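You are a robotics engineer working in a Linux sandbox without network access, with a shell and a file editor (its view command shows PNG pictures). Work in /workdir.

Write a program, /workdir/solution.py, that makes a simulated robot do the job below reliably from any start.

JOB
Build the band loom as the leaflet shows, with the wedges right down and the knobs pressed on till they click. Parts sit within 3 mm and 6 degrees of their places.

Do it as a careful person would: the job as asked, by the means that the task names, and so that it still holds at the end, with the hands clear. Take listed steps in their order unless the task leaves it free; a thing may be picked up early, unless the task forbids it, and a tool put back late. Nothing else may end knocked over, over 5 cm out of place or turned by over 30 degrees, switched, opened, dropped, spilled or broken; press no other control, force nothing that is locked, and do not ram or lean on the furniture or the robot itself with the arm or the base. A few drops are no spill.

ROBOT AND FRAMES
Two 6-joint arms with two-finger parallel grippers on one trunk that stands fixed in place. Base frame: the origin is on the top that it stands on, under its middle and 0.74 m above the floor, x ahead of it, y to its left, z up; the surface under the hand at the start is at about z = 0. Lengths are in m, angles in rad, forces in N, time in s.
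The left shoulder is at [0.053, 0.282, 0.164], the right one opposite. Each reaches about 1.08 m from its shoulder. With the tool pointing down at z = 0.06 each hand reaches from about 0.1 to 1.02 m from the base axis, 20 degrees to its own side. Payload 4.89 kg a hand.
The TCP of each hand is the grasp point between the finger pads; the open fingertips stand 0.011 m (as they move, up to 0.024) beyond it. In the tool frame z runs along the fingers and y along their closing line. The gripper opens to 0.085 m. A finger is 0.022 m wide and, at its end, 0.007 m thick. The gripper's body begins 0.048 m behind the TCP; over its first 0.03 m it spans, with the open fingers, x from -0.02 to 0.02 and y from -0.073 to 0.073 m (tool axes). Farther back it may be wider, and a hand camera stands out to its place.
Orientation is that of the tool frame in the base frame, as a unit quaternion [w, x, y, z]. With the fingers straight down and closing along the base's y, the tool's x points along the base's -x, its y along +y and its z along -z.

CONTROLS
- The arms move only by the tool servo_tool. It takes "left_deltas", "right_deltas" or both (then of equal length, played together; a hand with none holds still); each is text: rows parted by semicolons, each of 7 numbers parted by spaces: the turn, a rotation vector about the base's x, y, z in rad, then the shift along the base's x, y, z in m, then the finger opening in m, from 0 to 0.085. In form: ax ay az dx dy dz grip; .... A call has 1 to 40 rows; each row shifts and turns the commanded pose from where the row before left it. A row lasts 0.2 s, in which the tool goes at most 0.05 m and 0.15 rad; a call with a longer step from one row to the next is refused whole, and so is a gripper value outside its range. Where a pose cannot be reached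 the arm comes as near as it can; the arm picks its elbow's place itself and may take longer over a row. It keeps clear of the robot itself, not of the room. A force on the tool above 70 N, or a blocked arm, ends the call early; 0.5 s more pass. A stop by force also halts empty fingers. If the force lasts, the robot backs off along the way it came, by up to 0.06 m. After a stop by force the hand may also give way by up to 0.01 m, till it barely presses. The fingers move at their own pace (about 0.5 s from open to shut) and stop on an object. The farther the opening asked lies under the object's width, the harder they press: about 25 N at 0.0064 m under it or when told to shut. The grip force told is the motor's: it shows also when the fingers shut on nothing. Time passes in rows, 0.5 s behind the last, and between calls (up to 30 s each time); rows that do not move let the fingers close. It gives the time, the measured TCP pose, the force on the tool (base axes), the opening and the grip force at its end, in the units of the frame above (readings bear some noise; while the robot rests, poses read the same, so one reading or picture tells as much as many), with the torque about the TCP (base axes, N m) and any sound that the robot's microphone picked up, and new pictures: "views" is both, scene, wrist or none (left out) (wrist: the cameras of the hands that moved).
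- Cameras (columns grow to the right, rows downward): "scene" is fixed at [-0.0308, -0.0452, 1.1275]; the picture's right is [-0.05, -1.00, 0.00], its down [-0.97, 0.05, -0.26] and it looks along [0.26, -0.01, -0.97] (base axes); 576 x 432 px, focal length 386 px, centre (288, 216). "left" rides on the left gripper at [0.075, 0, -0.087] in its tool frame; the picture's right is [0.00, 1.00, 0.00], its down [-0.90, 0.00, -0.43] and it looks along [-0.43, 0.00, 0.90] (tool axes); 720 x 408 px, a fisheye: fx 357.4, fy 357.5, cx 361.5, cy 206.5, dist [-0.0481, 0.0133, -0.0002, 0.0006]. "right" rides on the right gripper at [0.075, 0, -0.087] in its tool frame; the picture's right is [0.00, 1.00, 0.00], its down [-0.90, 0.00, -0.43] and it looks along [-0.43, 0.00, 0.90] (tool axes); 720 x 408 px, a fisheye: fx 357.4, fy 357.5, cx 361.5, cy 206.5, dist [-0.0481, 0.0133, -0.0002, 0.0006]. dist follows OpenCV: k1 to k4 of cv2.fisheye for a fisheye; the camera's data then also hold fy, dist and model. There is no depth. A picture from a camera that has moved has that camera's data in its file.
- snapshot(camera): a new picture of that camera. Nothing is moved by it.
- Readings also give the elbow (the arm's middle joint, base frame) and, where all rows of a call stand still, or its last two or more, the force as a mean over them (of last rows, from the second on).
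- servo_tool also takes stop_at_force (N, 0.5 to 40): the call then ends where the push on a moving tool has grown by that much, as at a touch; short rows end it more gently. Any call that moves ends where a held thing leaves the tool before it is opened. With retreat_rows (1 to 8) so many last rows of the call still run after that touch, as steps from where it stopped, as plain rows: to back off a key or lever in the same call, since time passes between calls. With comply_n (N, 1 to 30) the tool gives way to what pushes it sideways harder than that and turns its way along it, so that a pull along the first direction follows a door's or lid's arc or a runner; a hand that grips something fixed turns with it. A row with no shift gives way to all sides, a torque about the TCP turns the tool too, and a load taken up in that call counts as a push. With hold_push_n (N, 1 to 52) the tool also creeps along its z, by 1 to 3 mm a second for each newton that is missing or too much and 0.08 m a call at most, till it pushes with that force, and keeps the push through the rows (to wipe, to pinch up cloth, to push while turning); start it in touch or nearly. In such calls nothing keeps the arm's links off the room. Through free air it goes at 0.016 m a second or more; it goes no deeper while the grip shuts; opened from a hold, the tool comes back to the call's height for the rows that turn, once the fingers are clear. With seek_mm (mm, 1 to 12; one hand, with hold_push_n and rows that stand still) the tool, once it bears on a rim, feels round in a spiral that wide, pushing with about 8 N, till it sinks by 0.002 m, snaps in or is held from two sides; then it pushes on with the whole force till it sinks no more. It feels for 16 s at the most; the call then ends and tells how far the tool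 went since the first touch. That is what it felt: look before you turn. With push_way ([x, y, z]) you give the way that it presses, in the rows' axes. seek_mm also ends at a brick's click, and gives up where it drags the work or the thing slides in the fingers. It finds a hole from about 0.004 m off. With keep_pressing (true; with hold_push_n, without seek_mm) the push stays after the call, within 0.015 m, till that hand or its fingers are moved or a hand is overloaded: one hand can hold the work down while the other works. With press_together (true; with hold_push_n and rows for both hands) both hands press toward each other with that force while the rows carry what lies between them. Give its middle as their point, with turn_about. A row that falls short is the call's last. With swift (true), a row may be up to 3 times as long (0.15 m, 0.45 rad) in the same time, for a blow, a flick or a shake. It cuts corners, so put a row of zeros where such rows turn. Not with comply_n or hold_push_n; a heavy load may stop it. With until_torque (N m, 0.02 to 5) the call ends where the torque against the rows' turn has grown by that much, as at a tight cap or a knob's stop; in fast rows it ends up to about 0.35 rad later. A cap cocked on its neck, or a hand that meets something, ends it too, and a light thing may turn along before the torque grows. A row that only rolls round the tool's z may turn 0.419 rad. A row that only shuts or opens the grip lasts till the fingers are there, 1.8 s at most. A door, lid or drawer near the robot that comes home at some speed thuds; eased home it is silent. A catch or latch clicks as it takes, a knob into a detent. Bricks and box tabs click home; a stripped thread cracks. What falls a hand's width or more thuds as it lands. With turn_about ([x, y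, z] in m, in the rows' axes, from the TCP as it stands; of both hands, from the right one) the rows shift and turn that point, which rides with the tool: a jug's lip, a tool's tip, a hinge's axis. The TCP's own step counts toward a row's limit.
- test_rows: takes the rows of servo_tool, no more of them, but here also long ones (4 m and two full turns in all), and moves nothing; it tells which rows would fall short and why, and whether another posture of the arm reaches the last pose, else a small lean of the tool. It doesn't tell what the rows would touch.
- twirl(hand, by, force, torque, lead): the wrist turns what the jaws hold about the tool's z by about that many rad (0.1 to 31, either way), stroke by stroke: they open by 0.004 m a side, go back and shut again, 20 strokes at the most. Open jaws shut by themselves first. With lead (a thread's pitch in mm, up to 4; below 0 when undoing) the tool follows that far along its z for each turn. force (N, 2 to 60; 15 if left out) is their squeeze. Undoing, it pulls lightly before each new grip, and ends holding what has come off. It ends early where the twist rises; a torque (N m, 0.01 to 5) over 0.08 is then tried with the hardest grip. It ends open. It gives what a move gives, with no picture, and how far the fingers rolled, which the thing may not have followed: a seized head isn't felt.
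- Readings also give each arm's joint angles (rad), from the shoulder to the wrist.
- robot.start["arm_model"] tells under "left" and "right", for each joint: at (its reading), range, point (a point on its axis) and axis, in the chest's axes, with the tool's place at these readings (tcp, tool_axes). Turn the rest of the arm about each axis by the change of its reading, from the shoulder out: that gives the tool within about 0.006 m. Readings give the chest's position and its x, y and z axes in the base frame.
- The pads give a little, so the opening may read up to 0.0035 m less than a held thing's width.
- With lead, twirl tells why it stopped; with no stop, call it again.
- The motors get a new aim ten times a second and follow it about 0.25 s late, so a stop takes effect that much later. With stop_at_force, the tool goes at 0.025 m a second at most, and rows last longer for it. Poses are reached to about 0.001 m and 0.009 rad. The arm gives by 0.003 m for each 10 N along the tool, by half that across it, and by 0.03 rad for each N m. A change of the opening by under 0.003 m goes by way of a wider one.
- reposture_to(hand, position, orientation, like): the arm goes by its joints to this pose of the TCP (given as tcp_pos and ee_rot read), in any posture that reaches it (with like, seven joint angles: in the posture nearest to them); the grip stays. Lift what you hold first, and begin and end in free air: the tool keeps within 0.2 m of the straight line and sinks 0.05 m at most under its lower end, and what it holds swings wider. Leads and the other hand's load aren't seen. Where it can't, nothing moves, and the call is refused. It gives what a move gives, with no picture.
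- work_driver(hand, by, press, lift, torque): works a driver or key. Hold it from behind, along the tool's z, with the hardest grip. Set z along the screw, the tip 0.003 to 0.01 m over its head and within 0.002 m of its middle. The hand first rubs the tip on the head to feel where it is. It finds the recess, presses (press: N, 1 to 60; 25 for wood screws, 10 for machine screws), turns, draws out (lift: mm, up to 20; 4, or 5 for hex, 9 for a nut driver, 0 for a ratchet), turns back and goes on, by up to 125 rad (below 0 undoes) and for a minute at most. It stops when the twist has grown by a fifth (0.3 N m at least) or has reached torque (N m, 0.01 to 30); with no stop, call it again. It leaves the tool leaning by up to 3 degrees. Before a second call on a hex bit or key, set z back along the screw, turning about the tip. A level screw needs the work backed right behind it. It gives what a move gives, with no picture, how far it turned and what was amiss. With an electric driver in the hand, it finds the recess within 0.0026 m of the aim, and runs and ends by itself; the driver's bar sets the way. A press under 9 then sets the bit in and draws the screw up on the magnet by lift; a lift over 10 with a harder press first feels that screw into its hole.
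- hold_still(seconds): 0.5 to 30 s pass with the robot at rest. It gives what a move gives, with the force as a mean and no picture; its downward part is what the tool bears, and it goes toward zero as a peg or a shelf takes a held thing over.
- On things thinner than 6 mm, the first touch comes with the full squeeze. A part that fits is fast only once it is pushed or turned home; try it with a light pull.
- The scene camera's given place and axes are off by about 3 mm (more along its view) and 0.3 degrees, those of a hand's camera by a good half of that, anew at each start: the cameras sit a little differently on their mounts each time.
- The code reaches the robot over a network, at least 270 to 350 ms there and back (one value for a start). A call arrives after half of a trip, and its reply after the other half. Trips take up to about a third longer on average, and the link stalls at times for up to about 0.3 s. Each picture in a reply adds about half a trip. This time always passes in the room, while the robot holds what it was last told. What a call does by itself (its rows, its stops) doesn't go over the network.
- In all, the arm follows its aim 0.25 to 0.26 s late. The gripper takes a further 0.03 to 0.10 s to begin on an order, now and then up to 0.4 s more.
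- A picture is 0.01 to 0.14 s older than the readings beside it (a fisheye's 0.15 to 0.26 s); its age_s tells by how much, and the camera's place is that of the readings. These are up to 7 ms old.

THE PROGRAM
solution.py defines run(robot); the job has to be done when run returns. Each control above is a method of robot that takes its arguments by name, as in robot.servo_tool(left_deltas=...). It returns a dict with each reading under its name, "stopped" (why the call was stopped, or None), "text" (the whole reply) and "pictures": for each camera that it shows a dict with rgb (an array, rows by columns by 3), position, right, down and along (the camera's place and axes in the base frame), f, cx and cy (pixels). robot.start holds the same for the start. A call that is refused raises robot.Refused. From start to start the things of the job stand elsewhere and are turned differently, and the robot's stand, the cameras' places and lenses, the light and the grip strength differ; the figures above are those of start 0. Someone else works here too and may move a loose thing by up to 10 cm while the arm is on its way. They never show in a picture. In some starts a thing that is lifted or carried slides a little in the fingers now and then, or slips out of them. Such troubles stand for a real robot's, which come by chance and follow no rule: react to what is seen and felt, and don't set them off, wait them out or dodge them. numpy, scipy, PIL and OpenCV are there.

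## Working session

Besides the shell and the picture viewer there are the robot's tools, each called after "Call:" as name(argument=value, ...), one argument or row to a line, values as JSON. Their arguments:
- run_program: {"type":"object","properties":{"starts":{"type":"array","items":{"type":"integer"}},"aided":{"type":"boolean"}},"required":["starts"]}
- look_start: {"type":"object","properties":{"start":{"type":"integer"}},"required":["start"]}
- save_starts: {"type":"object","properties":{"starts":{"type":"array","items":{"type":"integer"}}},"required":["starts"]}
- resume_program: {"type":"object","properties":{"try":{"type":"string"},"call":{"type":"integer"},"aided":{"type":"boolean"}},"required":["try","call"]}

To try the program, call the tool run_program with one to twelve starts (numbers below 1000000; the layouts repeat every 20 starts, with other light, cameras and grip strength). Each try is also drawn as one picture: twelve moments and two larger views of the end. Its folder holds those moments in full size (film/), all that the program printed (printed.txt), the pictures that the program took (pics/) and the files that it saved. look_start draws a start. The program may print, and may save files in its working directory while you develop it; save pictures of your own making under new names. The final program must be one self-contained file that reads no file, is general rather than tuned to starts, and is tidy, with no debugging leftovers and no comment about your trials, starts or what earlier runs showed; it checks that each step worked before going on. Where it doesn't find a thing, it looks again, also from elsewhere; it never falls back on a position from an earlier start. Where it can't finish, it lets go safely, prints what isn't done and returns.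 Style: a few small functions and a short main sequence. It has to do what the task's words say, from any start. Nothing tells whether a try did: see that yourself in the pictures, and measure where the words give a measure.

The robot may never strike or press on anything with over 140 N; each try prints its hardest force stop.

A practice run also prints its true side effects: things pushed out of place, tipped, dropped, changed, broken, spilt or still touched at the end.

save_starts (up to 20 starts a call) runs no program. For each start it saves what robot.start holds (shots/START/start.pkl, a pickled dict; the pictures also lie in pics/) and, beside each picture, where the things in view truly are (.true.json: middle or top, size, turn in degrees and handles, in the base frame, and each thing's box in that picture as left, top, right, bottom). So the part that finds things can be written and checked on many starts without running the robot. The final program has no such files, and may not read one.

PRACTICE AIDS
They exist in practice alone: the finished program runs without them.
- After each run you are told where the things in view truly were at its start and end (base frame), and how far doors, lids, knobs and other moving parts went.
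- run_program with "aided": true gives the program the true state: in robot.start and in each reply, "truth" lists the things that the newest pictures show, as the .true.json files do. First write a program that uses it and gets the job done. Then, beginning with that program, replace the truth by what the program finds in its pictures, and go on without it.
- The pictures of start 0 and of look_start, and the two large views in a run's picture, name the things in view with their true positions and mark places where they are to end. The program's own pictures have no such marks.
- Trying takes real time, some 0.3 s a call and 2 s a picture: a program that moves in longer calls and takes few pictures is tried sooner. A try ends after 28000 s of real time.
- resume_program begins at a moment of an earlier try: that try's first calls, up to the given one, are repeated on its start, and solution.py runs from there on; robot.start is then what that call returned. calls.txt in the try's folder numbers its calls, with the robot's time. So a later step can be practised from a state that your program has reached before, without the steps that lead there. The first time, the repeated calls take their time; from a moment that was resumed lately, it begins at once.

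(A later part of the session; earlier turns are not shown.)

Call:
run_program(
  starts=[21,22,23,24,25,26,27,29],
  aided=true,
)

```text
start 21: the program ran to its end; ended at 310 s after 230 calls; force stops 0; side effects: none; picture: runs/015_start21/film.png
truly, at the start (base frame, m): loom base middle [0.301, 0.046, 0.016], turned -95.0 degrees; loom side middle [0.283, 0.209, 0.033], turned -82.0 degrees; loom side middle [0.338, -0.13, 0.033], turned -90.0 degrees; loom wedge middle [0.283, 0.289, 0.045], turned -72.0 degrees; loom wedge middle [0.331, 0.305, 0.045], turned -72.0 degrees; loom wedge middle [0.378, 0.32, 0.045], turned -72.0 degrees; loom wedge middle [0.426, 0.336, 0.045], turned -72.0 degrees; heddle middle [0.333, 0.379, 0.05], turned 18.0 degrees; loom beam middle [0.378, -0.217, 0.02], turned -109.0 degrees; loom beam middle [0.359, -0.269, 0.02], turned -109.0 degrees; stick shuttle middle [0.35, -0.322, 0.023], turned -19.0 degrees; beam knob middle [0.427, 0.048, 0.008], turned 115.0 degrees; beam knob middle [0.45, -0.024, 0.008], turned -94.0 degrees; yarn peg middle [0.43, 0.48, 0.058], turned -90.0 degrees; yarn peg middle [0.37, 0.48, 0.058], turned -90.0 degrees; axle post middle [0.43, 0.54, 0.059], turned -90.0 degrees
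truly, at the end (base frame, m): loom base middle [0.301, 0.046, 0.016], turned -95.0 degrees; loom side middle [0.281, 0.207, 0.033], turned -82.0 degrees; loom side middle [0.335, -0.131, 0.033], turned -90.0 degrees; loom wedge middle [0.283, 0.29, 0.045], turned -72.0 degrees; loom wedge middle [0.331, 0.306, 0.045], turned -72.0 degrees; loom wedge middle [0.378, 0.32, 0.045], turned -71.0 degrees; loom wedge middle [0.426, 0.337, 0.045], turned -72.0 degrees; heddle middle [0.334, 0.38, 0.05], turned 19.0 degrees; loom beam middle [0.378, -0.217, 0.02], turned -109.0 degrees; loom beam middle [0.36, -0.269, 0.02], turned -109.0 degrees; stick shuttle middle [0.351, -0.322, 0.023], turned -19.0 degrees; beam knob middle [0.426, 0.049, 0.008], turned 115.0 degrees; beam knob middle [0.45, -0.024, 0.008], turned -94.0 degrees; yarn peg middle [0.37, 0.48, 0.058], turned -90.0 degrees; yarn peg middle [0.31, 0.48, 0.058], turned -90.0 degrees; yarn peg middle [0.43, 0.48, 0.058], turned -90.0 degrees

start 22: the program ran to its end; ended at 336 s after 234 calls; force stops 0; side effects: none; picture: runs/015_start22/film.png
truly, at the start (base frame, m): loom base middle [0.241, -0.026, 0.016], turned -172.0 degrees; loom side middle [0.252, 0.135, 0.033], turned -87.0 degrees; loom side middle [0.225, -0.163, 0.033], turned -97.0 degrees; loom wedge middle [0.223, 0.242, 0.045], turned -105.0 degrees; loom wedge middle [0.271, 0.23, 0.045], turned -105.0 degrees; loom wedge middle [0.32, 0.217, 0.045], turned -105.0 degrees; loom wedge middle [0.368, 0.204, 0.045], turned -105.0 degrees; heddle middle [0.313, 0.291, 0.05], turned -15.0 degrees; loom beam middle [0.346, -0.245, 0.02], turned -90.0 degrees; loom beam middle [0.346, -0.3, 0.02], turned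 -90.0 degrees; stick shuttle middle [0.339, -0.45, 0.014], turned 19.0 degrees; beam knob middle [0.433, 0.076, 0.008], turned -81.0 degrees; beam knob middle [0.425, -0.127, 0.008], turned 177.0 degrees; loom leaflet middle [0.604, -0.045, 0.133], turned -86.0 degrees; yarn peg middle [0.43, 0.43, 0.058], turned -90.0 degrees; beam holder middle [0.355, -0.297, 0.013], turned -90.0 degrees
truly, at the end (base frame, m): loom base middle [0.241, -0.026, 0.016], turned -172.0 degrees; loom side middle [0.25, 0.135, 0.033], turned -87.0 degrees; loom side middle [0.226, -0.162, 0.033], turned -97.0 degrees; loom wedge middle [0.224, 0.242, 0.045], turned -105.0 degrees; loom wedge middle [0.272, 0.229, 0.045], turned -105.0 degrees; loom wedge middle [0.32, 0.217, 0.045], turned -105.0 degrees; loom wedge middle [0.368, 0.204, 0.045], turned -105.0 degrees; heddle middle [0.315, 0.289, 0.05], turned -15.0 degrees; loom beam middle [0.345, -0.246, 0.02], turned -90.0 degrees; loom beam middle [0.348, -0.301, 0.02], turned -90.0 degrees; stick shuttle middle [0.339, -0.449, 0.014], turned 19.0 degrees; beam knob middle [0.432, 0.077, 0.008], turned -79.0 degrees; beam knob middle [0.423, -0.127, 0.008], turned 177.0 degrees; yarn peg middle [0.37, 0.43, 0.058], turned -90.0 degrees; yarn peg middle [0.31, 0.43, 0.058], turned -90.0 degrees; yarn peg middle [0.43, 0.43, 0.058], turned -90.0 degrees

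start 23: the program ran to its end; ended at 305 s after 220 calls; force stops 0; side effects: none; picture: runs/015_start23/film.png
truly, at the start (base frame, m): loom base middle [0.193, 0.031, 0.016], turned 112.0 degrees; loom side middle [0.325, 0.185, 0.033], turned -90.0 degrees; loom side middle [0.315, -0.138, 0.033], turned -87.0 degrees; loom wedge middle [0.223, 0.233, 0.045], turned -90.0 degrees; loom wedge middle [0.273, 0.233, 0.045], turned -90.0 degrees; loom wedge middle [0.323, 0.234, 0.045], turned -90.0 degrees; loom wedge middle [0.373, 0.234, 0.045], turned -90.0 degrees; heddle middle [0.297, 0.303, 0.05], turned 0.0 degrees; loom beam middle [0.317, -0.223, 0.02], turned -70.0 degrees; loom beam middle [0.335, -0.275, 0.02], turned -70.0 degrees; stick shuttle middle [0.361, -0.322, 0.023], turned 20.0 degrees; beam knob middle [0.365, 0.082, 0.008], turned -108.0 degrees; beam knob middle [0.343, 0.001, 0.008], turned 99.0 degrees; yarn peg middle [0.43, 0.48, 0.058], turned -90.0 degrees; loom leaflet middle [0.602, 0.064, 0.133], turned -90.0 degrees; yarn peg middle [0.37, 0.48, 0.058], turned -90.0 degrees
truly, at the end (base frame, m): loom base middle [0.192, 0.029, 0.016], turned 111.0 degrees; loom side middle [0.335, 0.111, 0.021], turned -112.0 degrees; loom side middle [0.315, -0.138, 0.033], turned -87.0 degrees; loom wedge middle [0.223, 0.234, 0.045], turned -90.0 degrees; loom wedge middle [0.274, 0.233, 0.045], turned -90.0 degrees; loom wedge middle [0.323, 0.234, 0.045], turned -90.0 degrees; loom wedge middle [0.373, 0.233, 0.045], turned -90.0 degrees; heddle middle [0.299, 0.303, 0.05], turned 0.0 degrees; loom beam middle [0.317, -0.223, 0.02], turned -70.0 degrees; loom beam middle [0.335, -0.276, 0.02],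 turned -70.0 degrees; stick shuttle middle [0.36, -0.322, 0.023], turned 20.0 degrees; beam knob middle [0.366, 0.065, 0.008], turned -109.0 degrees; beam knob middle [0.341, 0.001, 0.008], turned 100.0 degrees; yarn peg middle [0.37, 0.48, 0.058], turned -90.0 degrees; yarn peg middle [0.31, 0.48, 0.058], turned -90.0 degrees; yarn peg middle [0.43, 0.48, 0.058], turned -90.0 degrees

start 24: the program ran to its end; ended at 223 s after 157 calls; force stops 0; side effects: none; picture: runs/015_start24/film.png
truly, at the start (base frame, m): loom base middle [0.285, 0.023, 0.016], turned -79.0 degrees; loom side middle [0.3, 0.212, 0.033], turned -89.0 degrees; loom side middle [0.325, -0.125, 0.033], turned -90.0 degrees; loom wedge middle [0.177, 0.306, 0.045], turned -102.0 degrees; loom wedge middle [0.226, 0.295, 0.045], turned -102.0 degrees; loom wedge middle [0.275, 0.285, 0.045], turned -102.0 degrees; loom wedge middle [0.324, 0.274, 0.045], turned -102.0 degrees; heddle middle [0.265, 0.358, 0.05], turned -12.0 degrees; loom beam middle [0.329, -0.183, 0.02], turned -96.0 degrees; loom beam middle [0.322, -0.238, 0.02], turned -96.0 degrees; stick shuttle middle [0.227, -0.397, 0.014], turned -168.0 degrees; beam knob middle [0.417, 0.145, 0.008], turned 180.0 degrees; beam knob middle [0.419, -0.029, 0.008], turned -98.0 degrees; yarn peg middle [0.43, 0.48, 0.058], turned -90.0 degrees; yarn peg middle [0.37, 0.48, 0.058], turned -90.0 degrees; axle post middle [0.43, 0.54, 0.059], turned -90.0 degrees
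truly, at the end (base frame, m): loom base middle [0.285, 0.023, 0.016], turned -79.0 degrees; loom side middle [0.301, 0.213, 0.033], turned -89.0 degrees; loom side middle [0.328, -0.124, 0.033], turned -90.0 degrees; loom wedge middle [0.18, 0.305, 0.045], turned -102.0 degrees; loom wedge middle [0.229, 0.295, 0.045], turned -102.0 degrees; loom wedge middle [0.278, 0.285, 0.045], turned -102.0 degrees; loom wedge middle [0.327, 0.274, 0.045], turned -102.0 degrees; heddle middle [0.267, 0.358, 0.05], turned -12.0 degrees; loom beam middle [0.328, -0.184, 0.02], turned -96.0 degrees; loom beam middle [0.323, -0.239, 0.02], turned -96.0 degrees; stick shuttle middle [0.227, -0.397, 0.014], turned -168.0 degrees; beam knob middle [0.416, 0.145, 0.008], turned 180.0 degrees; beam knob middle [0.419, -0.028, 0.008], turned -98.0 degrees; yarn peg middle [0.37, 0.48, 0.058], turned -90.0 degrees; yarn peg middle [0.31, 0.48, 0.058], turned -90.0 degrees; yarn peg middle [0.43, 0.48, 0.058], turned -90.0 degrees

start 25: the program ran to its end; ended at 320 s after 234 calls; force stops 0; side effects: none; picture: runs/015_start25/film.png
truly, at the start (base frame, m): loom base middle [0.183, -0.042, 0.016], turned 7.0 degrees; loom side middle [0.246, 0.103, 0.033], turned 89.0 degrees; loom side middle [0.394, -0.17, 0.033], turned -86.0 degrees; loom wedge middle [0.23, 0.21, 0.045], turned -68.0 degrees; loom wedge middle [0.276, 0.229, 0.045], turned -68.0 degrees; loom wedge middle [0.323, 0.247, 0.045], turned -68.0 degrees; loom wedge middle [0.369, 0.265, 0.045], turned -68.0 degrees; heddle middle [0.274, 0.303, 0.05], turned 22.0 degrees; loom beam middle [0.288, -0.246, 0.02], turned -86.0 degrees; loom beam middle [0.291, -0.301, 0.02], turned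 -86.0 degrees; stick shuttle middle [0.477, -0.364, 0.014], turned 29.0 degrees; beam knob middle [0.428, 0.076, 0.008], turned -74.0 degrees; beam knob middle [0.464, -0.098, 0.008], turned -106.0 degrees; loom leaflet middle [0.613, 0.096, 0.133], turned -91.0 degrees; yarn peg middle [0.43, 0.43, 0.058], turned -90.0 degrees; yarn peg middle [0.37, 0.43, 0.058], turned -90.0 degrees
truly, at the end (base frame, m): loom base middle [0.183, -0.042, 0.016], turned 7.0 degrees; loom side middle [0.248, 0.102, 0.033], turned 89.0 degrees; loom side middle [0.395, -0.171, 0.033], turned -86.0 degrees; loom wedge middle [0.231, 0.209, 0.045], turned -67.0 degrees; loom wedge middle [0.278, 0.228, 0.045], turned -68.0 degrees; loom wedge middle [0.324, 0.246, 0.045], turned -68.0 degrees; loom wedge middle [0.369, 0.265, 0.045], turned -68.0 degrees; heddle middle [0.274, 0.302, 0.05], turned 22.0 degrees; loom beam middle [0.286, -0.247, 0.02], turned -86.0 degrees; loom beam middle [0.291, -0.302, 0.02], turned -86.0 degrees; stick shuttle middle [0.478, -0.364, 0.014], turned 29.0 degrees; beam knob middle [0.428, 0.074, 0.008], turned -75.0 degrees; beam knob middle [0.467, -0.097, 0.008], turned -105.0 degrees; yarn peg middle [0.37, 0.43, 0.058], turned -90.0 degrees; yarn peg middle [0.31, 0.43, 0.058], turned -90.0 degrees; yarn peg middle [0.43, 0.43, 0.058], turned -90.0 degrees

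start 26: the program ran to its end; ended at 254 s after 188 calls; force stops 0; side effects: none; picture: runs/015_start26/film.png
truly, at the start (base frame, m): loom base middle [0.303, -0.051, 0.016], turned -105.0 degrees; loom side middle [0.161, -0.054, 0.033], turned -9.0 degrees; loom side middle [0.321, -0.227, 0.033], turned -92.0 degrees; loom wedge middle [0.14, 0.206, 0.045], turned -110.0 degrees; loom wedge middle [0.187, 0.189, 0.045], turned -110.0 degrees; loom wedge middle [0.234, 0.172, 0.045], turned -110.0 degrees; loom wedge middle [0.281, 0.156, 0.045], turned -110.0 degrees; heddle middle [0.234, 0.247, 0.05], turned -20.0 degrees; loom beam middle [0.334, -0.29, 0.02], turned -91.0 degrees; loom beam middle [0.333, -0.345, 0.02], turned -91.0 degrees; stick shuttle middle [0.471, -0.453, 0.014], turned -2.0 degrees; beam knob middle [0.442, -0.088, 0.008], turned 158.0 degrees; beam knob middle [0.452, -0.155, 0.008], turned 19.0 degrees; loom leaflet middle [0.599, -0.07, 0.133], turned -90.0 degrees; yarn peg middle [0.43, 0.38, 0.058], turned -90.0 degrees; beam holder middle [0.342, -0.342, 0.013], turned -91.0 degrees
truly, at the end (base frame, m): loom base middle [0.303, -0.051, 0.016], turned -105.0 degrees; loom side middle [0.161, -0.054, 0.033], turned -9.0 degrees; loom side middle [0.321, -0.228, 0.033], turned -92.0 degrees; loom wedge middle [0.14, 0.206, 0.045], turned -110.0 degrees; loom wedge middle [0.187, 0.189, 0.045], turned -110.0 degrees; loom wedge middle [0.234, 0.172, 0.045], turned -110.0 degrees; loom wedge middle [0.28, 0.156, 0.045], turned -110.0 degrees; heddle middle [0.235, 0.246, 0.05], turned -20.0 degrees; loom beam middle [0.335, -0.29, 0.02], turned -91.0 degrees; loom beam middle [0.334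, -0.345, 0.02], turned -91.0 degrees; stick shuttle middle [0.471, -0.452, 0.014], turned -2.0 degrees; beam knob middle [0.457, -0.028, 0.008], turned 160.0 degrees; beam knob middle [0.452, -0.154, 0.008], turned 19.0 degrees; yarn peg middle [0.37, 0.38, 0.058], turned -90.0 degrees; yarn peg middle [0.31, 0.38, 0.058], turned -90.0 degrees; yarn peg middle [0.43, 0.38, 0.058], turned -90.0 degrees

start 27: the program ran to its end; ended at 258 s after 198 calls; force stops 0; side effects: none; picture: runs/015_start27/film.png
truly, at the start (base frame, m): loom base middle [0.306, 0.079, 0.016], turned -95.0 degrees; loom side middle [0.152, 0.271, 0.033], turned 173.0 degrees; loom side middle [0.195, -0.097, 0.033], turned -107.0 degrees; loom wedge middle [0.291, 0.258, 0.045], turned -81.0 degrees; loom wedge middle [0.341, 0.266, 0.045], turned -81.0 degrees; loom wedge middle [0.39, 0.274, 0.045], turned -81.0 degrees; loom wedge middle [0.439, 0.282, 0.045], turned -81.0 degrees; heddle middle [0.355, 0.339, 0.05], turned 9.0 degrees; loom beam middle [0.26, -0.193, 0.02], turned -99.0 degrees; loom beam middle [0.251, -0.248, 0.02], turned -99.0 degrees; stick shuttle middle [0.205, -0.373, 0.014], turned -14.0 degrees; beam knob middle [0.432, 0.12, 0.008], turned 24.0 degrees; beam knob middle [0.394, -0.069, 0.008], turned 73.0 degrees; loom leaflet middle [0.578, 0.042, 0.133], turned -91.0 degrees; yarn peg middle [0.43, 0.48, 0.058], turned -90.0 degrees; yarn peg middle [0.37, 0.48, 0.058], turned -90.0 degrees
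truly, at the end (base frame, m): loom base middle [0.306, 0.079, 0.016], turned -95.0 degrees; loom side middle [0.152, 0.271, 0.033], turned 173.0 degrees; loom side middle [0.195, -0.097, 0.033], turned -107.0 degrees; loom wedge middle [0.291, 0.258, 0.045], turned -81.0 degrees; loom wedge middle [0.341, 0.267, 0.045], turned -81.0 degrees; loom wedge middle [0.389, 0.274, 0.045], turned -81.0 degrees; loom wedge middle [0.439, 0.282, 0.045], turned -81.0 degrees; heddle middle [0.353, 0.339, 0.05], turned 9.0 degrees; loom beam middle [0.259, -0.194, 0.02], turned -99.0 degrees; loom beam middle [0.25, -0.249, 0.02], turned -99.0 degrees; stick shuttle middle [0.205, -0.373, 0.014], turned -14.0 degrees; beam knob middle [0.432, 0.119, 0.008], turned 24.0 degrees; beam knob middle [0.393, -0.069, 0.008], turned 74.0 degrees; yarn peg middle [0.37, 0.48, 0.058], turned -90.0 degrees; yarn peg middle [0.31, 0.48, 0.058], turned -90.0 degrees; yarn peg middle [0.43, 0.48, 0.058], turned -90.0 degrees

start 29: the program ran to its end; ended at 286 s after 209 calls; force stops 0; side effects: none; picture: runs/015_start29/film.png
truly, at the start (base frame, m): loom base middle [0.249, -0.072, 0.016], turned 66.0 degrees; loom side middle [0.332, 0.091, 0.033], turned -88.0 degrees; loom side middle [0.325, -0.225, 0.033], turned -90.0 degrees; loom wedge middle [0.157, 0.145, 0.045], turned -80.0 degrees; loom wedge middle [0.206, 0.154, 0.045], turned -80.0 degrees; loom wedge middle [0.256, 0.162, 0.045], turned -80.0 degrees; loom wedge middle [0.305, 0.171, 0.045], turned -80.0 degrees; heddle middle [0.219, 0.227, 0.05], turned 10.0 degrees; loom beam middle [0.303, -0.277, 0.02], turned -92.0 degrees; loom beam middle [0.301, -0.332, 0.02], turned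 -92.0 degrees; stick shuttle middle [0.404, -0.474, 0.014], turned -152.0 degrees; beam knob middle [0.396, -0.056, 0.008], turned -98.0 degrees; beam knob middle [0.401, -0.148, 0.008], turned -94.0 degrees; loom leaflet middle [0.579, 0.018, 0.133], turned -87.0 degrees; beam holder middle [0.31, -0.329, 0.013], turned -92.0 degrees; yarn peg middle [0.43, 0.38, 0.058], turned -90.0 degrees
truly, at the end (base frame, m): loom base middle [0.249, -0.072, 0.016], turned 66.0 degrees; loom side middle [0.332, 0.09, 0.033], turned -88.0 degrees; loom side middle [0.326, -0.224, 0.033], turned -90.0 degrees; loom wedge middle [0.157, 0.145, 0.045], turned -80.0 degrees; loom wedge middle [0.207, 0.154, 0.045], turned -80.0 degrees; loom wedge middle [0.256, 0.162, 0.045], turned -80.0 degrees; loom wedge middle [0.306, 0.17, 0.045], turned -80.0 degrees; heddle middle [0.221, 0.226, 0.05], turned 10.0 degrees; loom beam middle [0.303, -0.277, 0.02], turned -92.0 degrees; loom beam middle [0.303, -0.332, 0.02], turned -92.0 degrees; stick shuttle middle [0.406, -0.473, 0.014], turned -152.0 degrees; beam knob middle [0.397, -0.054, 0.008], turned -100.0 degrees; beam knob middle [0.438, -0.083, 0.008], turned -85.0 degrees; yarn peg middle [0.37, 0.38, 0.058], turned -90.0 degrees; yarn peg middle [0.31, 0.38, 0.058], turned -90.0 degrees; yarn peg middle [0.43, 0.38, 0.058], turned -90.0 degrees
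```

```bash
cd /workdir; for d in runs/015_*; do echo "#### $d"; grep -B1 -A2 -E "SLIP|MOVED|EMPTY" $d/log.txt | cut -c1-330; done
```

```text
#### runs/015_start21
   go right [] [ -6.    2.   -6.  -33.1 161.2  -1.9] stopped in row 2 (right hand): the held thing left the tool; the commanded pose is now the measured one
SLIP mid [ -1.4 -17.5 111.1] {'name': 'loom side', 'centre': [0.335, -0.131, 0.033], 'size': [0.032, 0.224, 0.066], 'yaw': -90.0, 'tilt': 0, 'foot_top_z': [0.0, 0.066]} stopped in row 2 (right hand): the held thing left the tool; the commanded pose is now the measured one 0.0 [ 0.334 -0.115  0.176] 43.5
      tip [ 334.1 -115.1  151.9] f [0.7 1.2 0.2] tq [-0.04  0.   -0.03] w 0.0 ['stopped in row 2 (right hand): the held thing left the tool; the comma']
   rest {'name': 'loom side', 'centre': [0.335, -0.131, 0.033], 'size': [0.032, 0.224, 0.066], 'yaw': -90.0, 'tilt': 0, 'foot_top_z': [0.0, 0.066]}
--
   go left [] [-0.3  2.   1.   3.8  0.4  3.4] None
SLIP back [-1.7 -0.8  0.1] {'name': 'loom wedge', 'centre': [0.376, 0.32, 0.15], 'size': [0.008, 0.022, 0.078], 'yaw': -72.0, 'tilt': 0, 'foot_top_z': [0.111, 0.189]} None 0.0079 [0.374 0.32  0.198] 116.3
      tip [374.2 319.6 173.6] f [-0.8 -0.1 -0.3] tq [-0.01  0.03 -0.03] w 0.0079 []
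   go left ['5.7/5', '0.8/6'] [-0.7 -8.2  2.9 -0.2  2.  -0.3] None
--
   go right [] [-0.7 -3.9 -4.3 -1.6  3.   4.1] None
SLIP mid [-0.1 -0.8 -0.3] {'name': 'loom beam', 'centre': [0.302, 0.043, 0.126], 'size': [0.022, 0.022, 0.187], 'yaw': -109.0, 'tilt': 90, 'foot_top_z': [0.114, 0.137]} None 0.0215 [0.303 0.043 0.142] 165.1
      tip [302.5  43.  117.9] f [0.6 0.6 0.4] tq [-0.02  0.02  0.  ] w 0.0215 []
SLIP back [-0.6 -1.3  0.5] {'name': 'loom beam', 'centre': [0.379, -0.215, 0.13], 'size': [0.022, 0.022, 0.187], 'yaw': -110.0, 'tilt': 90, 'foot_top_z': [0.119, 0.141]} None 0.0215 [ 0.379 -0.214  0.147] 167.9
      tip [ 379.2 -214.3  122.7] f [ 1.2 -0.4 -1.1] tq [-0.01  0.03 -0.01] w 0.0215 []
   go right ['3.7/4', '1.3/6'] [-1.3  4.3 -2.3  0.3  1.4  0.4] None
--
   go right ['2.8/5'] [-1.3  4.3 -4.3  0.5  0.1 -0.3] None
SLIP mid [-0.  -0.6  0.3] {'name': 'loom beam', 'centre': [0.301, 0.043, 0.131], 'size': [0.022, 0.022, 0.187], 'yaw': -109.0, 'tilt': 90, 'foot_top_z': [0.12, 0.143]} None 0.0217 [0.301 0.043 0.147] 191.0
      tip [300.7  43.2 122.8] f [-0.6  0.1 -0.5] tq [0.01 0.01 0.02] w 0.0217 []
SLIP back [-0.7 -0.5  0.2] {'name': 'loom beam', 'centre': [0.362, -0.267, 0.13], 'size': [0.022, 0.022, 0.187], 'yaw': -109.0, 'tilt': 90, 'foot_top_z': [0.119, 0.142]} None 0.0217 [ 0.361 -0.267  0.146] 194.0
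      tip [ 361.  -266.7  121.7] f [-0.3  1.  -0.2] tq [ 0.    0.02 -0.01] w 0.0217 []
   go right ['3.8/7', '1.3/7'] [8.2 0.7 2.  1.  0.9 0.8] None
--
   go left [] [-2.6  3.6  1.  -0.4  1.6 -2.7] None
SLIP back [-0.9  1.   2.5] {'name': 'heddle', 'centre': [0.335, 0.381, 0.156], 'size': [0.172, 0.014, 0.084], 'yaw': 18.0, 'tilt': 0, 'foot_top_z': [0.113, 0.198]} None 0.0118 [0.333 0.38  0.207] 273.9
      tip [332.6 380.  182.8] f [-0.7  0.1 -1.4] tq [0.01 0.02 0.  ] w 0.0118 []
   go left ['2.2/5', '1.3/3'] [ 1.3  4.3  1.   0.3  0.3 -0.8] None
#### runs/015_start22
   go left [] [-3.4  4.5  3.  -0.9  0.6 -2.9] None
SLIP mid [ 0.2  1.8 -0.3] {'name': 'loom wedge', 'centre': [0.258, -0.026, 0.153], 'size': [0.008, 0.022, 0.078], 'yaw': -105.0, 'tilt': 1, 'foot_top_z': [0.113, 0.192]} None 0.0083 [ 0.258 -0.026  0.2  ] 74.7
      tip [258.3 -26.  175.6] f [ 0.5  0.  -0.7] tq [ 0.01 -0.02 -0.02] w 0.0083 []
   go left ['1.7/6', '0.9/5'] [-0.3 -2.   5.  -0.2  0.5 -0.3] None
--
   go right ['0.6/5'] [ 2.  -2.   2.   0.2 -0.4  0.8] None
SLIP mid [-0.1 -1.4 -0.7] {'name': 'loom beam', 'centre': [0.258, -0.025, 0.13], 'size': [0.022, 0.022, 0.187], 'yaw': -89.0, 'tilt': 89, 'foot_top_z': [0.118, 0.141]} None 0.0218 [ 0.258 -0.025  0.146] 182.1
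      tip [257.7 -24.7 122.1] f [ 0.5 -0.2  0. ] tq [ 0.   -0.05 -0.01] w 0.0218 []
   go right [] [-0.  -2.   4.  -3.8 -1.2 -0.6] None
SLIP back [-0.1 -1.3 -0.2] {'name': 'loom beam', 'centre': [0.35, -0.244, 0.13], 'size': [0.022, 0.022, 0.187], 'yaw': -90.0, 'tilt': 90, 'foot_top_z': [0.118, 0.142]} None 0.0218 [ 0.35  -0.244  0.147] 184.8
      tip [ 349.8 -243.8  122.6] f [-0.3  0.3 -1.2] tq [ 0.01 -0.02 -0.04] w 0.0218 []
   go right ['2.0/8', '1.0/7'] [-4.  -6.   2.   0.  -0.6 -0.4] None
--
   go right [] [ 2.   2.   0.  -4.7 -0.5 -0.9] None
SLIP mid [-0.2 -1.4 -0.1] {'name': 'loom beam', 'centre': [0.266, -0.026, 0.131], 'size': [0.022, 0.022, 0.187], 'yaw': -90.0, 'tilt': 91, 'foot_top_z': [0.119, 0.143]} None 0.0214 [ 0.265 -0.026  0.147] 209.7
      tip [264.7 -25.5 122.9] f [ 0.4  1.  -0.4] tq [0.05 0.   0.  ] w 0.0214 []
SLIP back [-0.  -1.2  0.4] {'name': 'loom beam', 'centre': [0.347, -0.3, 0.13], 'size': [0.022, 0.022, 0.187], 'yaw': -90.0, 'tilt': 91, 'foot_top_z': [0.118, 0.142]} None 0.0214 [ 0.346 -0.3    0.146] 212.6
      tip [ 346.  -299.7  122.4] f [ 0.7  0.1 -0.9] tq [ 0.    0.   -0.02] w 0.0214 []
   go right ['1.5/4', '0.8/6'] [ 0.  -6.   0.   0.6 -0.5  0.4] None
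#### runs/015_start23
   go left ['0.2/4'] [ 0.  -4.   0.   0.   0.   0.2] None
SLIP lift [ -0.7 -53.5 115. ] {'name': 'loom side', 'centre': [0.327, 0.131, 0.027], 'size': [0.032, 0.224, 0.066], 'yaw': -98.0, 'tilt': 68, 'foot_top_z': [0.0, 0.055]} None 0.0 [0.325 0.186 0.174] 16.5
      tip [325.  185.5 149.8] f [-0.5  0.5  0.6] tq [-0.01 -0.02  0.02] w 0.0 []
   rest {'name': 'loom side', 'centre': [0.327, 0.131, 0.027], 'size': [0.032, 0.224, 0.066], 'yaw': -98.0, 'tilt': 68, 'foot_top_z': [0.0, 0.055]}
--
   go left ['0.8/5'] [ 2.  10.  -6.  -0.2  0.3 -0.7] None
SLIP mid [0.1 0.4 1.7] {'name': 'loom wedge', 'centre': [0.26, 0.03, 0.153], 'size': [0.008, 0.022, 0.078], 'yaw': -90.0, 'tilt': 0, 'foot_top_z': [0.114, 0.192]} None 0.0078 [0.259 0.03  0.201] 63.0
      tip [259.4  30.2 176.7] f [-0.2 -0.3 -1. ] tq [-0.03  0.05  0.02] w 0.0078 []
SLIP back [0.4 0.4 1.8] {'name': 'loom wedge', 'centre': [0.223, 0.232, 0.154], 'size': [0.008, 0.022, 0.078], 'yaw': -90.0, 'tilt': 0, 'foot_top_z': [0.115, 0.193]} None 0.0078 [0.223 0.232 0.202] 65.3
      tip [222.7 232.4 177.8] f [-0.3 -0.4  0.3] tq [ 0.01 -0.03 -0.02] w 0.0078 []
   go left ['1.5/4', '0.9/6'] [ 2.  -0.  -4.   0.4  0.1  0.6] None
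--
   go left ['1.4/7'] [2.  6.  6.  0.3 0.  0.6] None
SLIP mid [-0.3  0.4  3.7] {'name': 'loom wedge', 'centre': [0.259, 0.03, 0.149], 'size': [0.008, 0.022, 0.078], 'yaw': -90.0, 'tilt': 0, 'foot_top_z': [0.11, 0.188]} None 0.0079 [0.259 0.03  0.199] 113.5
      tip [258.5  29.6 175.4] f [-0.2  0.   0.1] tq [ 0.01  0.01 -0.02] w 0.0079 []
SLIP back [ 0.1 -0.   3.2] {'name': 'loom wedge', 'centre': [0.324, 0.234, 0.152], 'size': [0.008, 0.022, 0.078], 'yaw': -90.0, 'tilt': 0, 'foot_top_z': [0.113, 0.191]} None 0.0079 [0.324 0.234 0.202] 115.9
      tip [323.7 234.1 177.9] f [-0.7  0.5  0.9] tq [ 0.01 -0.03 -0.01] w 0.0079 []
   go left ['1.3/4', '1.0/2'] [-8.  -2.  -0.  -0.5 -0.8 -0.4] None
--
   go right ['1.2/4'] [-0.7  3.9  3.3  0.3 -0.1  0.8] None
SLIP mid [ 1.3 -0.   1.8] {'name': 'loom beam', 'centre': [0.26, 0.033, 0.128], 'size': [0.022, 0.022, 0.187], 'yaw': -70.0, 'tilt': 90, 'foot_top_z': [0.117, 0.139]} None 0.0218 [0.261 0.034 0.146] 165.0
      tip [261.5  33.6 122.2] f [ 0.3 -1.1 -0.5] tq [-0.01  0.01  0.03] w 0.0218 []
SLIP back [0.  0.2 1.7] {'name': 'loom beam', 'centre': [0.315, -0.224, 0.128], 'size': [0.022, 0.022, 0.187], 'yaw': -70.0, 'tilt': 90, 'foot_top_z': [0.117, 0.14]} None 0.0218 [ 0.315 -0.224  0.146] 167.6
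      tip [ 315.2 -224.   122.1] f [ 1.   0.4 -0.7] tq [-0.01  0.02  0.02] w 0.0218 []
   go right ['1.1/4', '0.7/11'] [-1.6 -2.3 -2.6 -0.7  0.2  0. ] None
--
   go right ['2.1/3'] [ 0.  -0.  -0.6 -0.4 -0.2  0.1] None
SLIP mid [-0.3  0.3  0. ] {'name': 'loom beam', 'centre': [0.261, 0.031, 0.129], 'size': [0.022, 0.022, 0.187], 'yaw': -70.0, 'tilt': 90, 'foot_top_z': [0.118, 0.14]} None 0.0215 [0.261 0.031 0.145] 191.4
      tip [260.7  30.8 120.7] f [0.2 0.7 0.7] tq [ 0.03  0.03 -0.01] w 0.0215 []
SLIP back [0.3 0.5 1.5] {'name': 'loom beam', 'centre': [0.334, -0.274, 0.129], 'size': [0.022, 0.022, 0.187], 'yaw': -70.0, 'tilt': 89, 'foot_top_z': [0.116, 0.141]} None 0.0215 [ 0.334 -0.274  0.146] 194.3
      tip [ 334.4 -274.1  122.2] f [-0.6 -0.2 -0.8] tq [-0.02 -0.02 -0.02] w 0.0215 []
   go right ['0.9/6', '0.4/6'] [ 0.7 -3.9  1.3 -0.7  0.  -0.4] None
--
   go left [] [ -6.   -2.    2.   -0.8   0.2 -21.3] stopped in row 2 (left hand): the force on the tool changed by as much as was asked; the commanded pose now lies on the row's line, as far along as the tool got
EMPTY {'name': 'beam knob', 'centre': [0.366, 0.065, 0.008], 'size': [0.04, 0.04, 0.016], 'yaw': -109.0, 'tilt': 1, 'foot_top_z': [0.0, 0.017]}
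   go left [] [-2.  -6.  -6.   2.5 -2.6  6.2] None
== beam knob left [0.343, 0.001, 0.008] 99.0 [0.04, 0.04, 0.016] t 225.1
#### runs/015_start24
   go right [] [-2.2 -3.9 -2.7  1.9 -3.   1.8] None
SLIP mid [ 0.4 -1.3 -0.2] {'name': 'loom beam', 'centre': [0.282, 0.026, 0.128], 'size': [0.022, 0.022, 0.187], 'yaw': -96.0, 'tilt': 90, 'foot_top_z': [0.116, 0.139]} None 0.0213 [0.283 0.026 0.144] 125.8
      tip [283.   26.1 120.2] f [0.3 0.2 0. ] tq [-0.04  0.   -0.01] w 0.0213 []
   go right [] [ 4.2  3.8 -2.7 -0.6  3.5 -1.4] None
SLIP back [ 1.1 -0.8 -0. ] {'name': 'loom beam', 'centre': [0.328, -0.186, 0.131], 'size': [0.022, 0.022, 0.187], 'yaw': -96.0, 'tilt': 90, 'foot_top_z': [0.12, 0.142]} None 0.0213 [ 0.33  -0.186  0.147] 128.5
      tip [ 329.7 -186.6  123.4] f [-0.3  0.1 -0.9] tq [ 0.01 -0.04  0.04] w 0.0213 []
   go right ['1.9/3', '1.0/3'] [-4.4 -7.8  9.4 -0.5  0.8  0.2] None
--
   go right [] [ 3.9 -2.2  1.3  1.7 -1.5 -2.3] None
SLIP mid [-0.2 -0.7  0.5] {'name': 'loom beam', 'centre': [0.288, 0.021, 0.131], 'size': [0.022, 0.022, 0.187], 'yaw': -96.0, 'tilt': 90, 'foot_top_z': [0.12, 0.142]} None 0.0216 [0.287 0.021 0.147] 152.8
      tip [287.2  21.4 122.8] f [-0.9  0.2 -0.8] tq [ 0.02  0.01 -0.03] w 0.0216 []
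SLIP back [ 0.4 -0.1 -0.4] {'name': 'loom beam', 'centre': [0.321, -0.239, 0.129], 'size': [0.022, 0.022, 0.187], 'yaw': -96.0, 'tilt': 90, 'foot_top_z': [0.117, 0.14]} None 0.0216 [ 0.321 -0.239  0.144] 155.6
      tip [ 320.7 -239.1  119.9] f [ 0.   0.  -0.9] tq [-0.02  0.01  0.  ] w 0.0216 []
   go right ['2.7/3', '0.9/7'] [-0.1 -2.   3.3 -0.3  0.6  0.8] None
#### runs/015_start25
   go left [] [ 0.  -0.   1.7  2.   0.9  2.9] None
SLIP mid [-0.6  2.1  2.2] {'name': 'loom wedge', 'centre': [0.259, -0.042, 0.15], 'size': [0.008, 0.022, 0.078], 'yaw': -68.0, 'tilt': 0, 'foot_top_z': [0.111, 0.189]} None 0.0083 [ 0.258 -0.043  0.198] 71.2
      tip [258.  -42.9 174.1] f [-0.1  0.6  0.1] tq [-0.01  0.03 -0.01] w 0.0083 []
SLIP back [0.3 2.4 2.9] {'name': 'loom wedge', 'centre': [0.23, 0.21, 0.151], 'size': [0.008, 0.022, 0.078], 'yaw': -68.0, 'tilt': 0, 'foot_top_z': [0.112, 0.19]} None 0.0083 [0.23  0.209 0.2  ] 73.7
      tip [229.9 209.3 175.8] f [-0.3 -0.5 -0.2] tq [-0.01  0.   -0.01] w 0.0083 []
   go left ['1.9/3', '1.5/2'] [ 0.  -0.   1.7 -0.3  0.   0.1] None
--
   go left [] [ 2.3 -1.6  1.7  2.2  1.4  2.5] None
SLIP mid [-1.9  0.1  1.4] {'name': 'loom wedge', 'centre': [0.261, -0.042, 0.152], 'size': [0.008, 0.022, 0.078], 'yaw': -68.0, 'tilt': 0, 'foot_top_z': [0.113, 0.191]} None 0.0081 [ 0.258 -0.043  0.198] 96.7
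      tip [257.8 -43.5 174.5] f [0.6 0.1 0.3] tq [-0.01  0.01  0.01] w 0.0081 []
   go left [] [ 3.9  0.8  1.7 -2.  -2.8 -6.1] None
--
   go left [] [ 0.8 -3.9  3.7 -2.2  2.1  3. ] None
SLIP mid [-1.7 -0.7 -0.3] {'name': 'loom wedge', 'centre': [0.262, -0.044, 0.15], 'size': [0.008, 0.022, 0.078], 'yaw': -68.0, 'tilt': 1, 'foot_top_z': [0.111, 0.189]} None 0.0079 [ 0.262 -0.044  0.198] 122.2
      tip [262.1 -44.1 174. ] f [-0.1  0.2  0.5] tq [-0.04 -0.01  0.  ] w 0.0079 []
   go left [] [ 1.6  2.3 -4.5  4.3 -0.8 -0.3] None
--
   go right [] [ 0.  -0.  -2.2  2.  -2.5 -2.9] None
SLIP mid [ 1.   0.6 -0. ] {'name': 'loom beam', 'centre': [0.256, -0.04, 0.133], 'size': [0.022, 0.022, 0.187], 'yaw': -86.0, 'tilt': 90, 'foot_top_z': [0.121, 0.144]} None 0.0217 [ 0.258 -0.04   0.149] 173.4
      tip [258.  -39.5 124.9] f [-0.3  0.3 -0.6] tq [0.02 0.   0.01] w 0.0217 []
   go right [] [-4.  -0.1 -2.2 -2.3  2.6  1.1] None
SLIP back [0.3 0.6 1. ] {'name': 'loom beam', 'centre': [0.289, -0.249, 0.128], 'size': [0.022, 0.022, 0.187], 'yaw': -86.0, 'tilt': 90, 'foot_top_z': [0.117, 0.14]} None 0.0217 [ 0.29  -0.249  0.145] 175.8
      tip [ 290.3 -248.5  120.9] f [0.2 0.5 0.1] tq [-0.02 -0.02 -0.04] w 0.0217 []
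   go right ['1.8/3', '1.3/3'] [ 6.1 -3.8  7.8 -0.3 -0.3 -0.1] None
--
   go right [] [-1.9 -2.1 -2.2 -1.1  0.6 -7. ] None
SLIP mid [0.6 0.7 0.3] {'name': 'loom beam', 'centre': [0.26, -0.043, 0.135], 'size': [0.022, 0.022, 0.187], 'yaw': -86.0, 'tilt': 89, 'foot_top_z': [0.123, 0.147]} None 0.0213 [ 0.261 -0.043  0.153] 198.7
      tip [261.1 -42.6 129. ] f [-0.8  0.9 -0.6] tq [-0.02 -0.03  0.04] w 0.0213 []
   go right [] [ 3.9  4.1 -4.2  6.4 -0.6  6.4] None
SLIP back [-0.8  1.5 -1.1] {'name': 'loom beam', 'centre': [0.285, -0.3, 0.123], 'size': [0.022, 0.022, 0.187], 'yaw': -86.0, 'tilt': 90, 'foot_top_z': [0.112, 0.134]} None 0.0213 [ 0.285 -0.3    0.14 ] 201.4
      tip [ 284.7 -300.5  115.6] f [ 0.2  0.3 -1.7] tq [-0.01  0.02  0.01] w 0.0213 []
   go right ['4.4/7', '1.0/10'] [-0.1  4.  -4.2 -0.4  0.1  0.3] None
--
   go left [] [-2.  -4.   2.  -3.5 -4.4  2. ] None
SLIP back [ 0.1 -2.1 -0.2] {'name': 'beam knob', 'centre': [0.431, 0.08, 0.114], 'size': [0.04, 0.04, 0.016], 'yaw': -75.0, 'tilt': 0, 'foot_top_z': [0.106, 0.122]} None 0.0396 [0.432 0.08  0.135] 227.9
      tip [431.4  80.4 111. ] f [-0.3  0.1 -0.8] tq [0.02 0.   0.03] w 0.0396 []
   go left ['1.3/4', '2.2/4'] [-2.  -4.  -6.   1.5  0.4  0.6] None
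--
   go right ['2.3/6'] [-2.   4.   4.   0.9  0.8 -1. ] None
SLIP back [ 0.6  0.3 -1.7] {'name': 'beam knob', 'centre': [0.464, -0.098, 0.118], 'size': [0.04, 0.04, 0.016], 'yaw': -106.0, 'tilt': 0, 'foot_top_z': [0.11, 0.126]} None 0.0394 [ 0.462 -0.098  0.135] 254.9
      tip [462.2 -98.5 111.4] f [0.7 0.1 0.2] tq [-0.02 -0.01  0.04] w 0.0394 []
   go right ['0.7/5', '0.9/6'] [ 2.  -4.   2.  -1.1  0.2  0.6] None
--
   go left [] [ 1.6  2.3 -0.2 -3.4 -1.3 -0.2] None
SLIP mid [0.4 2.5 0.5] {'name': 'heddle', 'centre': [0.264, -0.04, 0.159], 'size': [0.172, 0.014, 0.084], 'yaw': 22.0, 'tilt': 1, 'foot_top_z': [0.116, 0.202]} None 0.0117 [ 0.263 -0.041  0.209] 278.6
      tip [263.5 -40.7 185.2] f [-0.2 -0.6 -1.1] tq [-0.02  0.01 -0.04] w 0.0117 []
   go left [] [-0.4  2.  -0.2  0.9  3.1  0.8] None
SLIP back [0.4 1.8 0.5] {'name': 'heddle', 'centre': [0.274, 0.3, 0.158], 'size': [0.172, 0.014, 0.084], 'yaw': 22.0, 'tilt': 1, 'foot_top_z': [0.116, 0.201]} None 0.0117 [0.273 0.3   0.208] 281.7
      tip [273.1 299.9 184.2] f [ 0.   0.1 -0.6] tq [0.01 0.01 0.03] w 0.0117 []
   go left ['1.8/5', '0.3/7'] [-1.2 -4.3  1.7  0.  -0.2 -0.7] None
--
   go right [] [-3.4 -2.9  0.7 -3.9 -1.5  1.5] None
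SLIP mid [-0.8  0.7  2.4] {'name': 'stick shuttle', 'centre': [0.265, -0.04, 0.121], 'size': [0.17, 0.011, 0.027], 'yaw': 29.0, 'tilt': 0, 'foot_top_z': [0.108, 0.135]} None 0.0106 [ 0.264 -0.04   0.14 ] 305.9
      tip [263.8 -40.4 116.5] f [ 0.1 -0.3 -0.4] tq [ 0.02  0.01 -0.01] w 0.0106 []
   go right [] [ 3.9  1.   0.7  3.1 -2.2  0. ] None
SLIP back [-0.9  1.2  1.9] {'name': 'stick shuttle', 'centre': [0.475, -0.361, 0.123], 'size': [0.17, 0.011, 0.027], 'yaw': 29.0, 'tilt': 0, 'foot_top_z': [0.109, 0.137]} None 0.0106 [ 0.474 -0.362  0.142] 309.2
      tip [ 473.9 -361.9  118. ] f [0.4 0.4 0.4] tq [-0.02 -0.04  0.01] w 0.0106 []
   go right ['4.6/4', '1.3/5'] [ 4.4 -0.9 -7.6 -0.4  0.6  0.7] None
#### runs/015_start26
   go right [] [ 0.   4.  -3.5  2.3  1.1 -2. ] None
SLIP mid [-0.4  0.   2.5] {'name': 'loom beam', 'centre': [0.302, -0.052, 0.13], 'size': [0.022, 0.022, 0.187], 'yaw': -91.0, 'tilt': 90, 'foot_top_z': [0.119, 0.141]} None 0.0216 [ 0.301 -0.052  0.148] 120.4
      tip [300.8 -52.1 124. ] f [ 0.2  0.5 -0.6] tq [-0.02  0.05  0.02] w 0.0216 []
   go right [] [-2.   2.  -3.5 -3.4 -0.6  4.1] None
SLIP back [-0.8  0.3  2.4] {'name': 'loom beam', 'centre': [0.339, -0.289, 0.124], 'size': [0.022, 0.022, 0.187], 'yaw': -91.0, 'tilt': 90, 'foot_top_z': [0.113, 0.135]} None 0.0216 [ 0.337 -0.289  0.142] 122.8
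      tip [ 337.4 -289.4  117.9] f [-0.7  0.2  0.7] tq [-0.02  0.04 -0.02] w 0.0216 []
   go right ['2.7/5', '1.3/5'] [-0.  -0.  -3.5 -0.3 -0.3  0. ] None
--
   go right ['2.8/6'] [-2.   4.  -3.5 -0.2  0.1 -0.6] None
SLIP mid [-0.5 -0.2  3. ] {'name': 'loom beam', 'centre': [0.304, -0.051, 0.129], 'size': [0.022, 0.022, 0.187], 'yaw': -91.0, 'tilt': 88, 'foot_top_z': [0.116, 0.143]} None 0.0217 [ 0.303 -0.051  0.147] 145.8
      tip [302.6 -50.9 122.7] f [-0.1 -1.3  0.4] tq [0.03 0.   0.  ] w 0.0217 []
SLIP back [-0.8 -0.3  3.4] {'name': 'loom beam', 'centre': [0.333, -0.346, 0.127], 'size': [0.022, 0.022, 0.187], 'yaw': -91.0, 'tilt': 88, 'foot_top_z': [0.114, 0.141]} None 0.0217 [ 0.331 -0.346  0.145] 148.5
      tip [ 331.4 -345.8  121.1] f [-0.8 -0.2 -0.3] tq [-0.02  0.03  0.  ] w 0.0217 []
   go right ['2.7/6', '0.9/6'] [ 6.   1.9 -5.5  0.5 -0.2 -0.4] None
--
   go right ['2.5/5'] [ 2.  -0.  -4.  -0.8  0.2 -0.1] None
EMPTY {'name': 'beam knob', 'centre': [0.457, -0.028, 0.008], 'size': [0.04, 0.04, 0.016], 'yaw': 160.0, 'tilt': 0, 'foot_top_z': [0.0, 0.016]}
== beam knob right [0.452, -0.155, 0.008] 19.0 [0.04, 0.04, 0.016] t 174.8
   go right ['3.3/6'] [-0.   4.   2.   0.3  0.5  0.3] None
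#### runs/015_start27
   go left ['0.8/4'] [ 0.  -0.   4.9 -0.9  0.1 -0.3] None
SLIP back [-0.5 -0.2 -1.9] {'name': 'loom wedge', 'centre': [0.292, 0.257, 0.157], 'size': [0.008, 0.022, 0.078], 'yaw': -81.0, 'tilt': 0, 'foot_top_z': [0.118, 0.196]} None 0.0081 [0.291 0.257 0.201] 46.7
      tip [291.1 257.2 176.8] f [ 0.1 -0.8 -0.5] tq [0.01 0.01 0.02] w 0.0081 []
   go left ['0.6/2', '0.8/7'] [ 0.2 -2.   0.9  0.2 -0.6  0.6] None
--
   go right ['1.0/6'] [ 2.  -0.2 -0.9  0.2  0.3 -0.4] None
SLIP mid [ 0.2 -0.9 -0. ] {'name': 'loom beam', 'centre': [0.305, 0.08, 0.13], 'size': [0.022, 0.022, 0.187], 'yaw': -99.0, 'tilt': 90, 'foot_top_z': [0.119, 0.141]} None 0.0217 [0.305 0.08  0.146] 139.9
      tip [305.4  80.5 121.5] f [0.2 0.2 0.6] tq [ 0.   -0.01 -0.02] w 0.0217 []
SLIP back [ 0.2 -0.   0.1] {'name': 'loom beam', 'centre': [0.259, -0.193, 0.13], 'size': [0.022, 0.022, 0.187], 'yaw': -99.0, 'tilt': 90, 'foot_top_z': [0.119, 0.142]} None 0.0217 [ 0.259 -0.193  0.146] 142.7
      tip [ 259.2 -193.4  121.6] f [ 0.3  0.4 -0.7] tq [-0.03  0.    0.  ] w 0.0217 []
   go right ['1.4/7', '1.1/9'] [ 2.  -0.2  1.1  0.6 -0.1  0. ] None
--
   go right ['0.7/6'] [-4.1 -1.7  1.1 -0.2 -0.4  0.3] None
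SLIP mid [ 0.6 -0.2  0.1] {'name': 'loom beam', 'centre': [0.305, 0.08, 0.131], 'size': [0.022, 0.022, 0.187], 'yaw': -99.0, 'tilt': 90, 'foot_top_z': [0.119, 0.142]} None 0.0218 [0.306 0.08  0.147] 166.1
      tip [305.7  79.8 122.8] f [ 0.5  0.5 -0.8] tq [0.   0.01 0.04] w 0.0218 []
SLIP back [ 1.  -0.6  0.2] {'name': 'loom beam', 'centre': [0.251, -0.248, 0.13], 'size': [0.022, 0.022, 0.187], 'yaw': -99.0, 'tilt': 90, 'foot_top_z': [0.119, 0.142]} None 0.0218 [ 0.252 -0.248  0.146] 169.0
      tip [ 252.1 -247.9  121.9] f [ 0.  -0.8 -0.7] tq [-0.02  0.02 -0.03] w 0.0218 []
   go right ['1.0/2', '0.9/2'] [ 2.  -0.2  1.1 -0.3  0.3 -0.1] None
--
== heddle left [0.355, 0.339, 0.05] 9.0 [0.172, 0.014, 0.084] t 204.9
MOVED {'name': 'heddle', 'centre': [0.353, 0.34, 0.05], 'size': [0.172, 0.014, 0.084], 'yaw': 9.0, 'tilt': 0, 'foot_top_z': [0.008, 0.092]}
   go left ['0.7/8'] [ 1.5  6.1  4.9 -0.1 -0.8 -0.8] None
   go left ['1.3/9'] [ 4.3 -3.7 -3.1  0.   0.6  0. ] None
#### runs/015_start29
== loom wedge left [0.305, 0.171, 0.045] -80.0 [0.008, 0.022, 0.078] t 109.1
MOVED {'name': 'loom wedge', 'centre': [0.305, 0.169, 0.045], 'size': [0.008, 0.022, 0.078], 'yaw': -81.0, 'tilt': 0, 'foot_top_z': [0.006, 0.084]}
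   go left ['1.6/8'] [ 2.   0.2  0.9  0.3 -0.3  0.3] None
   go left ['1.5/2'] [ 3.8  2.3  0.9 -0.7 -0.2 -0.6] None
--
   go right [] [-2.1 -4.  -2.9 -1.  -0.5 -7.8] stopped in row 2 (right hand): the force on the tool changed by as much as was asked; the commanded pose now lies on the row's line, as far along as the tool got
SLIP mid [-0.2  1.  -0.3] {'name': 'loom beam', 'centre': [0.261, -0.071, 0.122], 'size': [0.022, 0.022, 0.187], 'yaw': -92.0, 'tilt': 90, 'foot_top_z': [0.11, 0.133]} None 0.0216 [ 0.261 -0.071  0.146] 149.2
      tip [261.5 -71.5 121.5] f [ 0.3  0.8 -0.5] tq [0.   0.01 0.03] w 0.0216 []
   go right [] [ 2.  -2.  -0.9  3.9  2.2  1.3] None
SLIP back [ 0.3  0.8 -0.1] {'name': 'loom beam', 'centre': [0.298, -0.279, 0.121], 'size': [0.022, 0.022, 0.187], 'yaw': -92.0, 'tilt': 90, 'foot_top_z': [0.11, 0.132]} None 0.0216 [ 0.299 -0.279  0.145] 151.6
      tip [ 299.1 -279.2  120.7] f [-0.6  0.   0.1] tq [ 0.03 -0.01  0.  ] w 0.0216 []
   go right ['2.2/5', '1.2/6'] [ 2.  -2.   5.1 -0.3 -0.1 -0.7] None
--
   go right [] [-2.   0.  -0.9 -1.1  2.6  1.2] None
SLIP mid [-1.1 -0.7  0.1] {'name': 'loom beam', 'centre': [0.264, -0.075, 0.128], 'size': [0.022, 0.022, 0.187], 'yaw': -92.0, 'tilt': 90, 'foot_top_z': [0.117, 0.14]} None 0.0215 [ 0.261 -0.075  0.145] 174.5
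      tip [261.1 -74.6 120.8] f [ 0.2 -0.5  0. ] tq [0.01 0.05 0.01] w 0.0215 []
   go right [] [ 2.  -0.   1.1 -0.9 -4.5 -0.1] None
SLIP back [-0.3  0.3  0.4] {'name': 'loom beam', 'centre': [0.304, -0.327, 0.129], 'size': [0.022, 0.022, 0.187], 'yaw': -92.0, 'tilt': 90, 'foot_top_z': [0.118, 0.141]} None 0.0215 [ 0.302 -0.328  0.146] 177.1
      tip [ 301.9 -327.5  122.1] f [ 0.2  0.7 -0.5] tq [-0.03  0.   -0.01] w 0.0215 []
   go right ['4.5/5', '1.3/4'] [-8.1 -5.9 -0.9  0.4  0.8  1. ] None
--
   go right ['3.5/9'] [ 2.  -2.   0.   0.7  0.2 -0.1] None
EMPTY {'name': 'beam knob', 'centre': [0.438, -0.083, 0.008], 'size': [0.04, 0.04, 0.016], 'yaw': -85.0, 'tilt': 0, 'foot_top_z': [0.0, 0.016]}
   go right [] [-3.6 -1.7  4.3 -2.2 -2.7 -3.1] None
== heddle left [0.219, 0.227, 0.05] 10.0 [0.172, 0.014, 0.084] t 137.0
--
   go right [] [ 0.  -0.   2.1 -4.7  3.  -1.2] None
SLIP back [-0.4 -1.8  2.2] {'name': 'stick shuttle', 'centre': [0.411, -0.477, 0.123], 'size': [0.17, 0.011, 0.027], 'yaw': -152.0, 'tilt': 0, 'foot_top_z': [0.109, 0.137]} None 0.0109 [ 0.409 -0.477  0.143] 275.1
      tip [ 408.7 -477.   119.2] f [-0.3  0.3 -0.2] tq [ 0.   -0.01  0.  ] w 0.0109 []
   go right ['2.4/7', '0.9/3'] [-0.5 -6.3  2.1 -0.4  0.4 -0.6] None
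```

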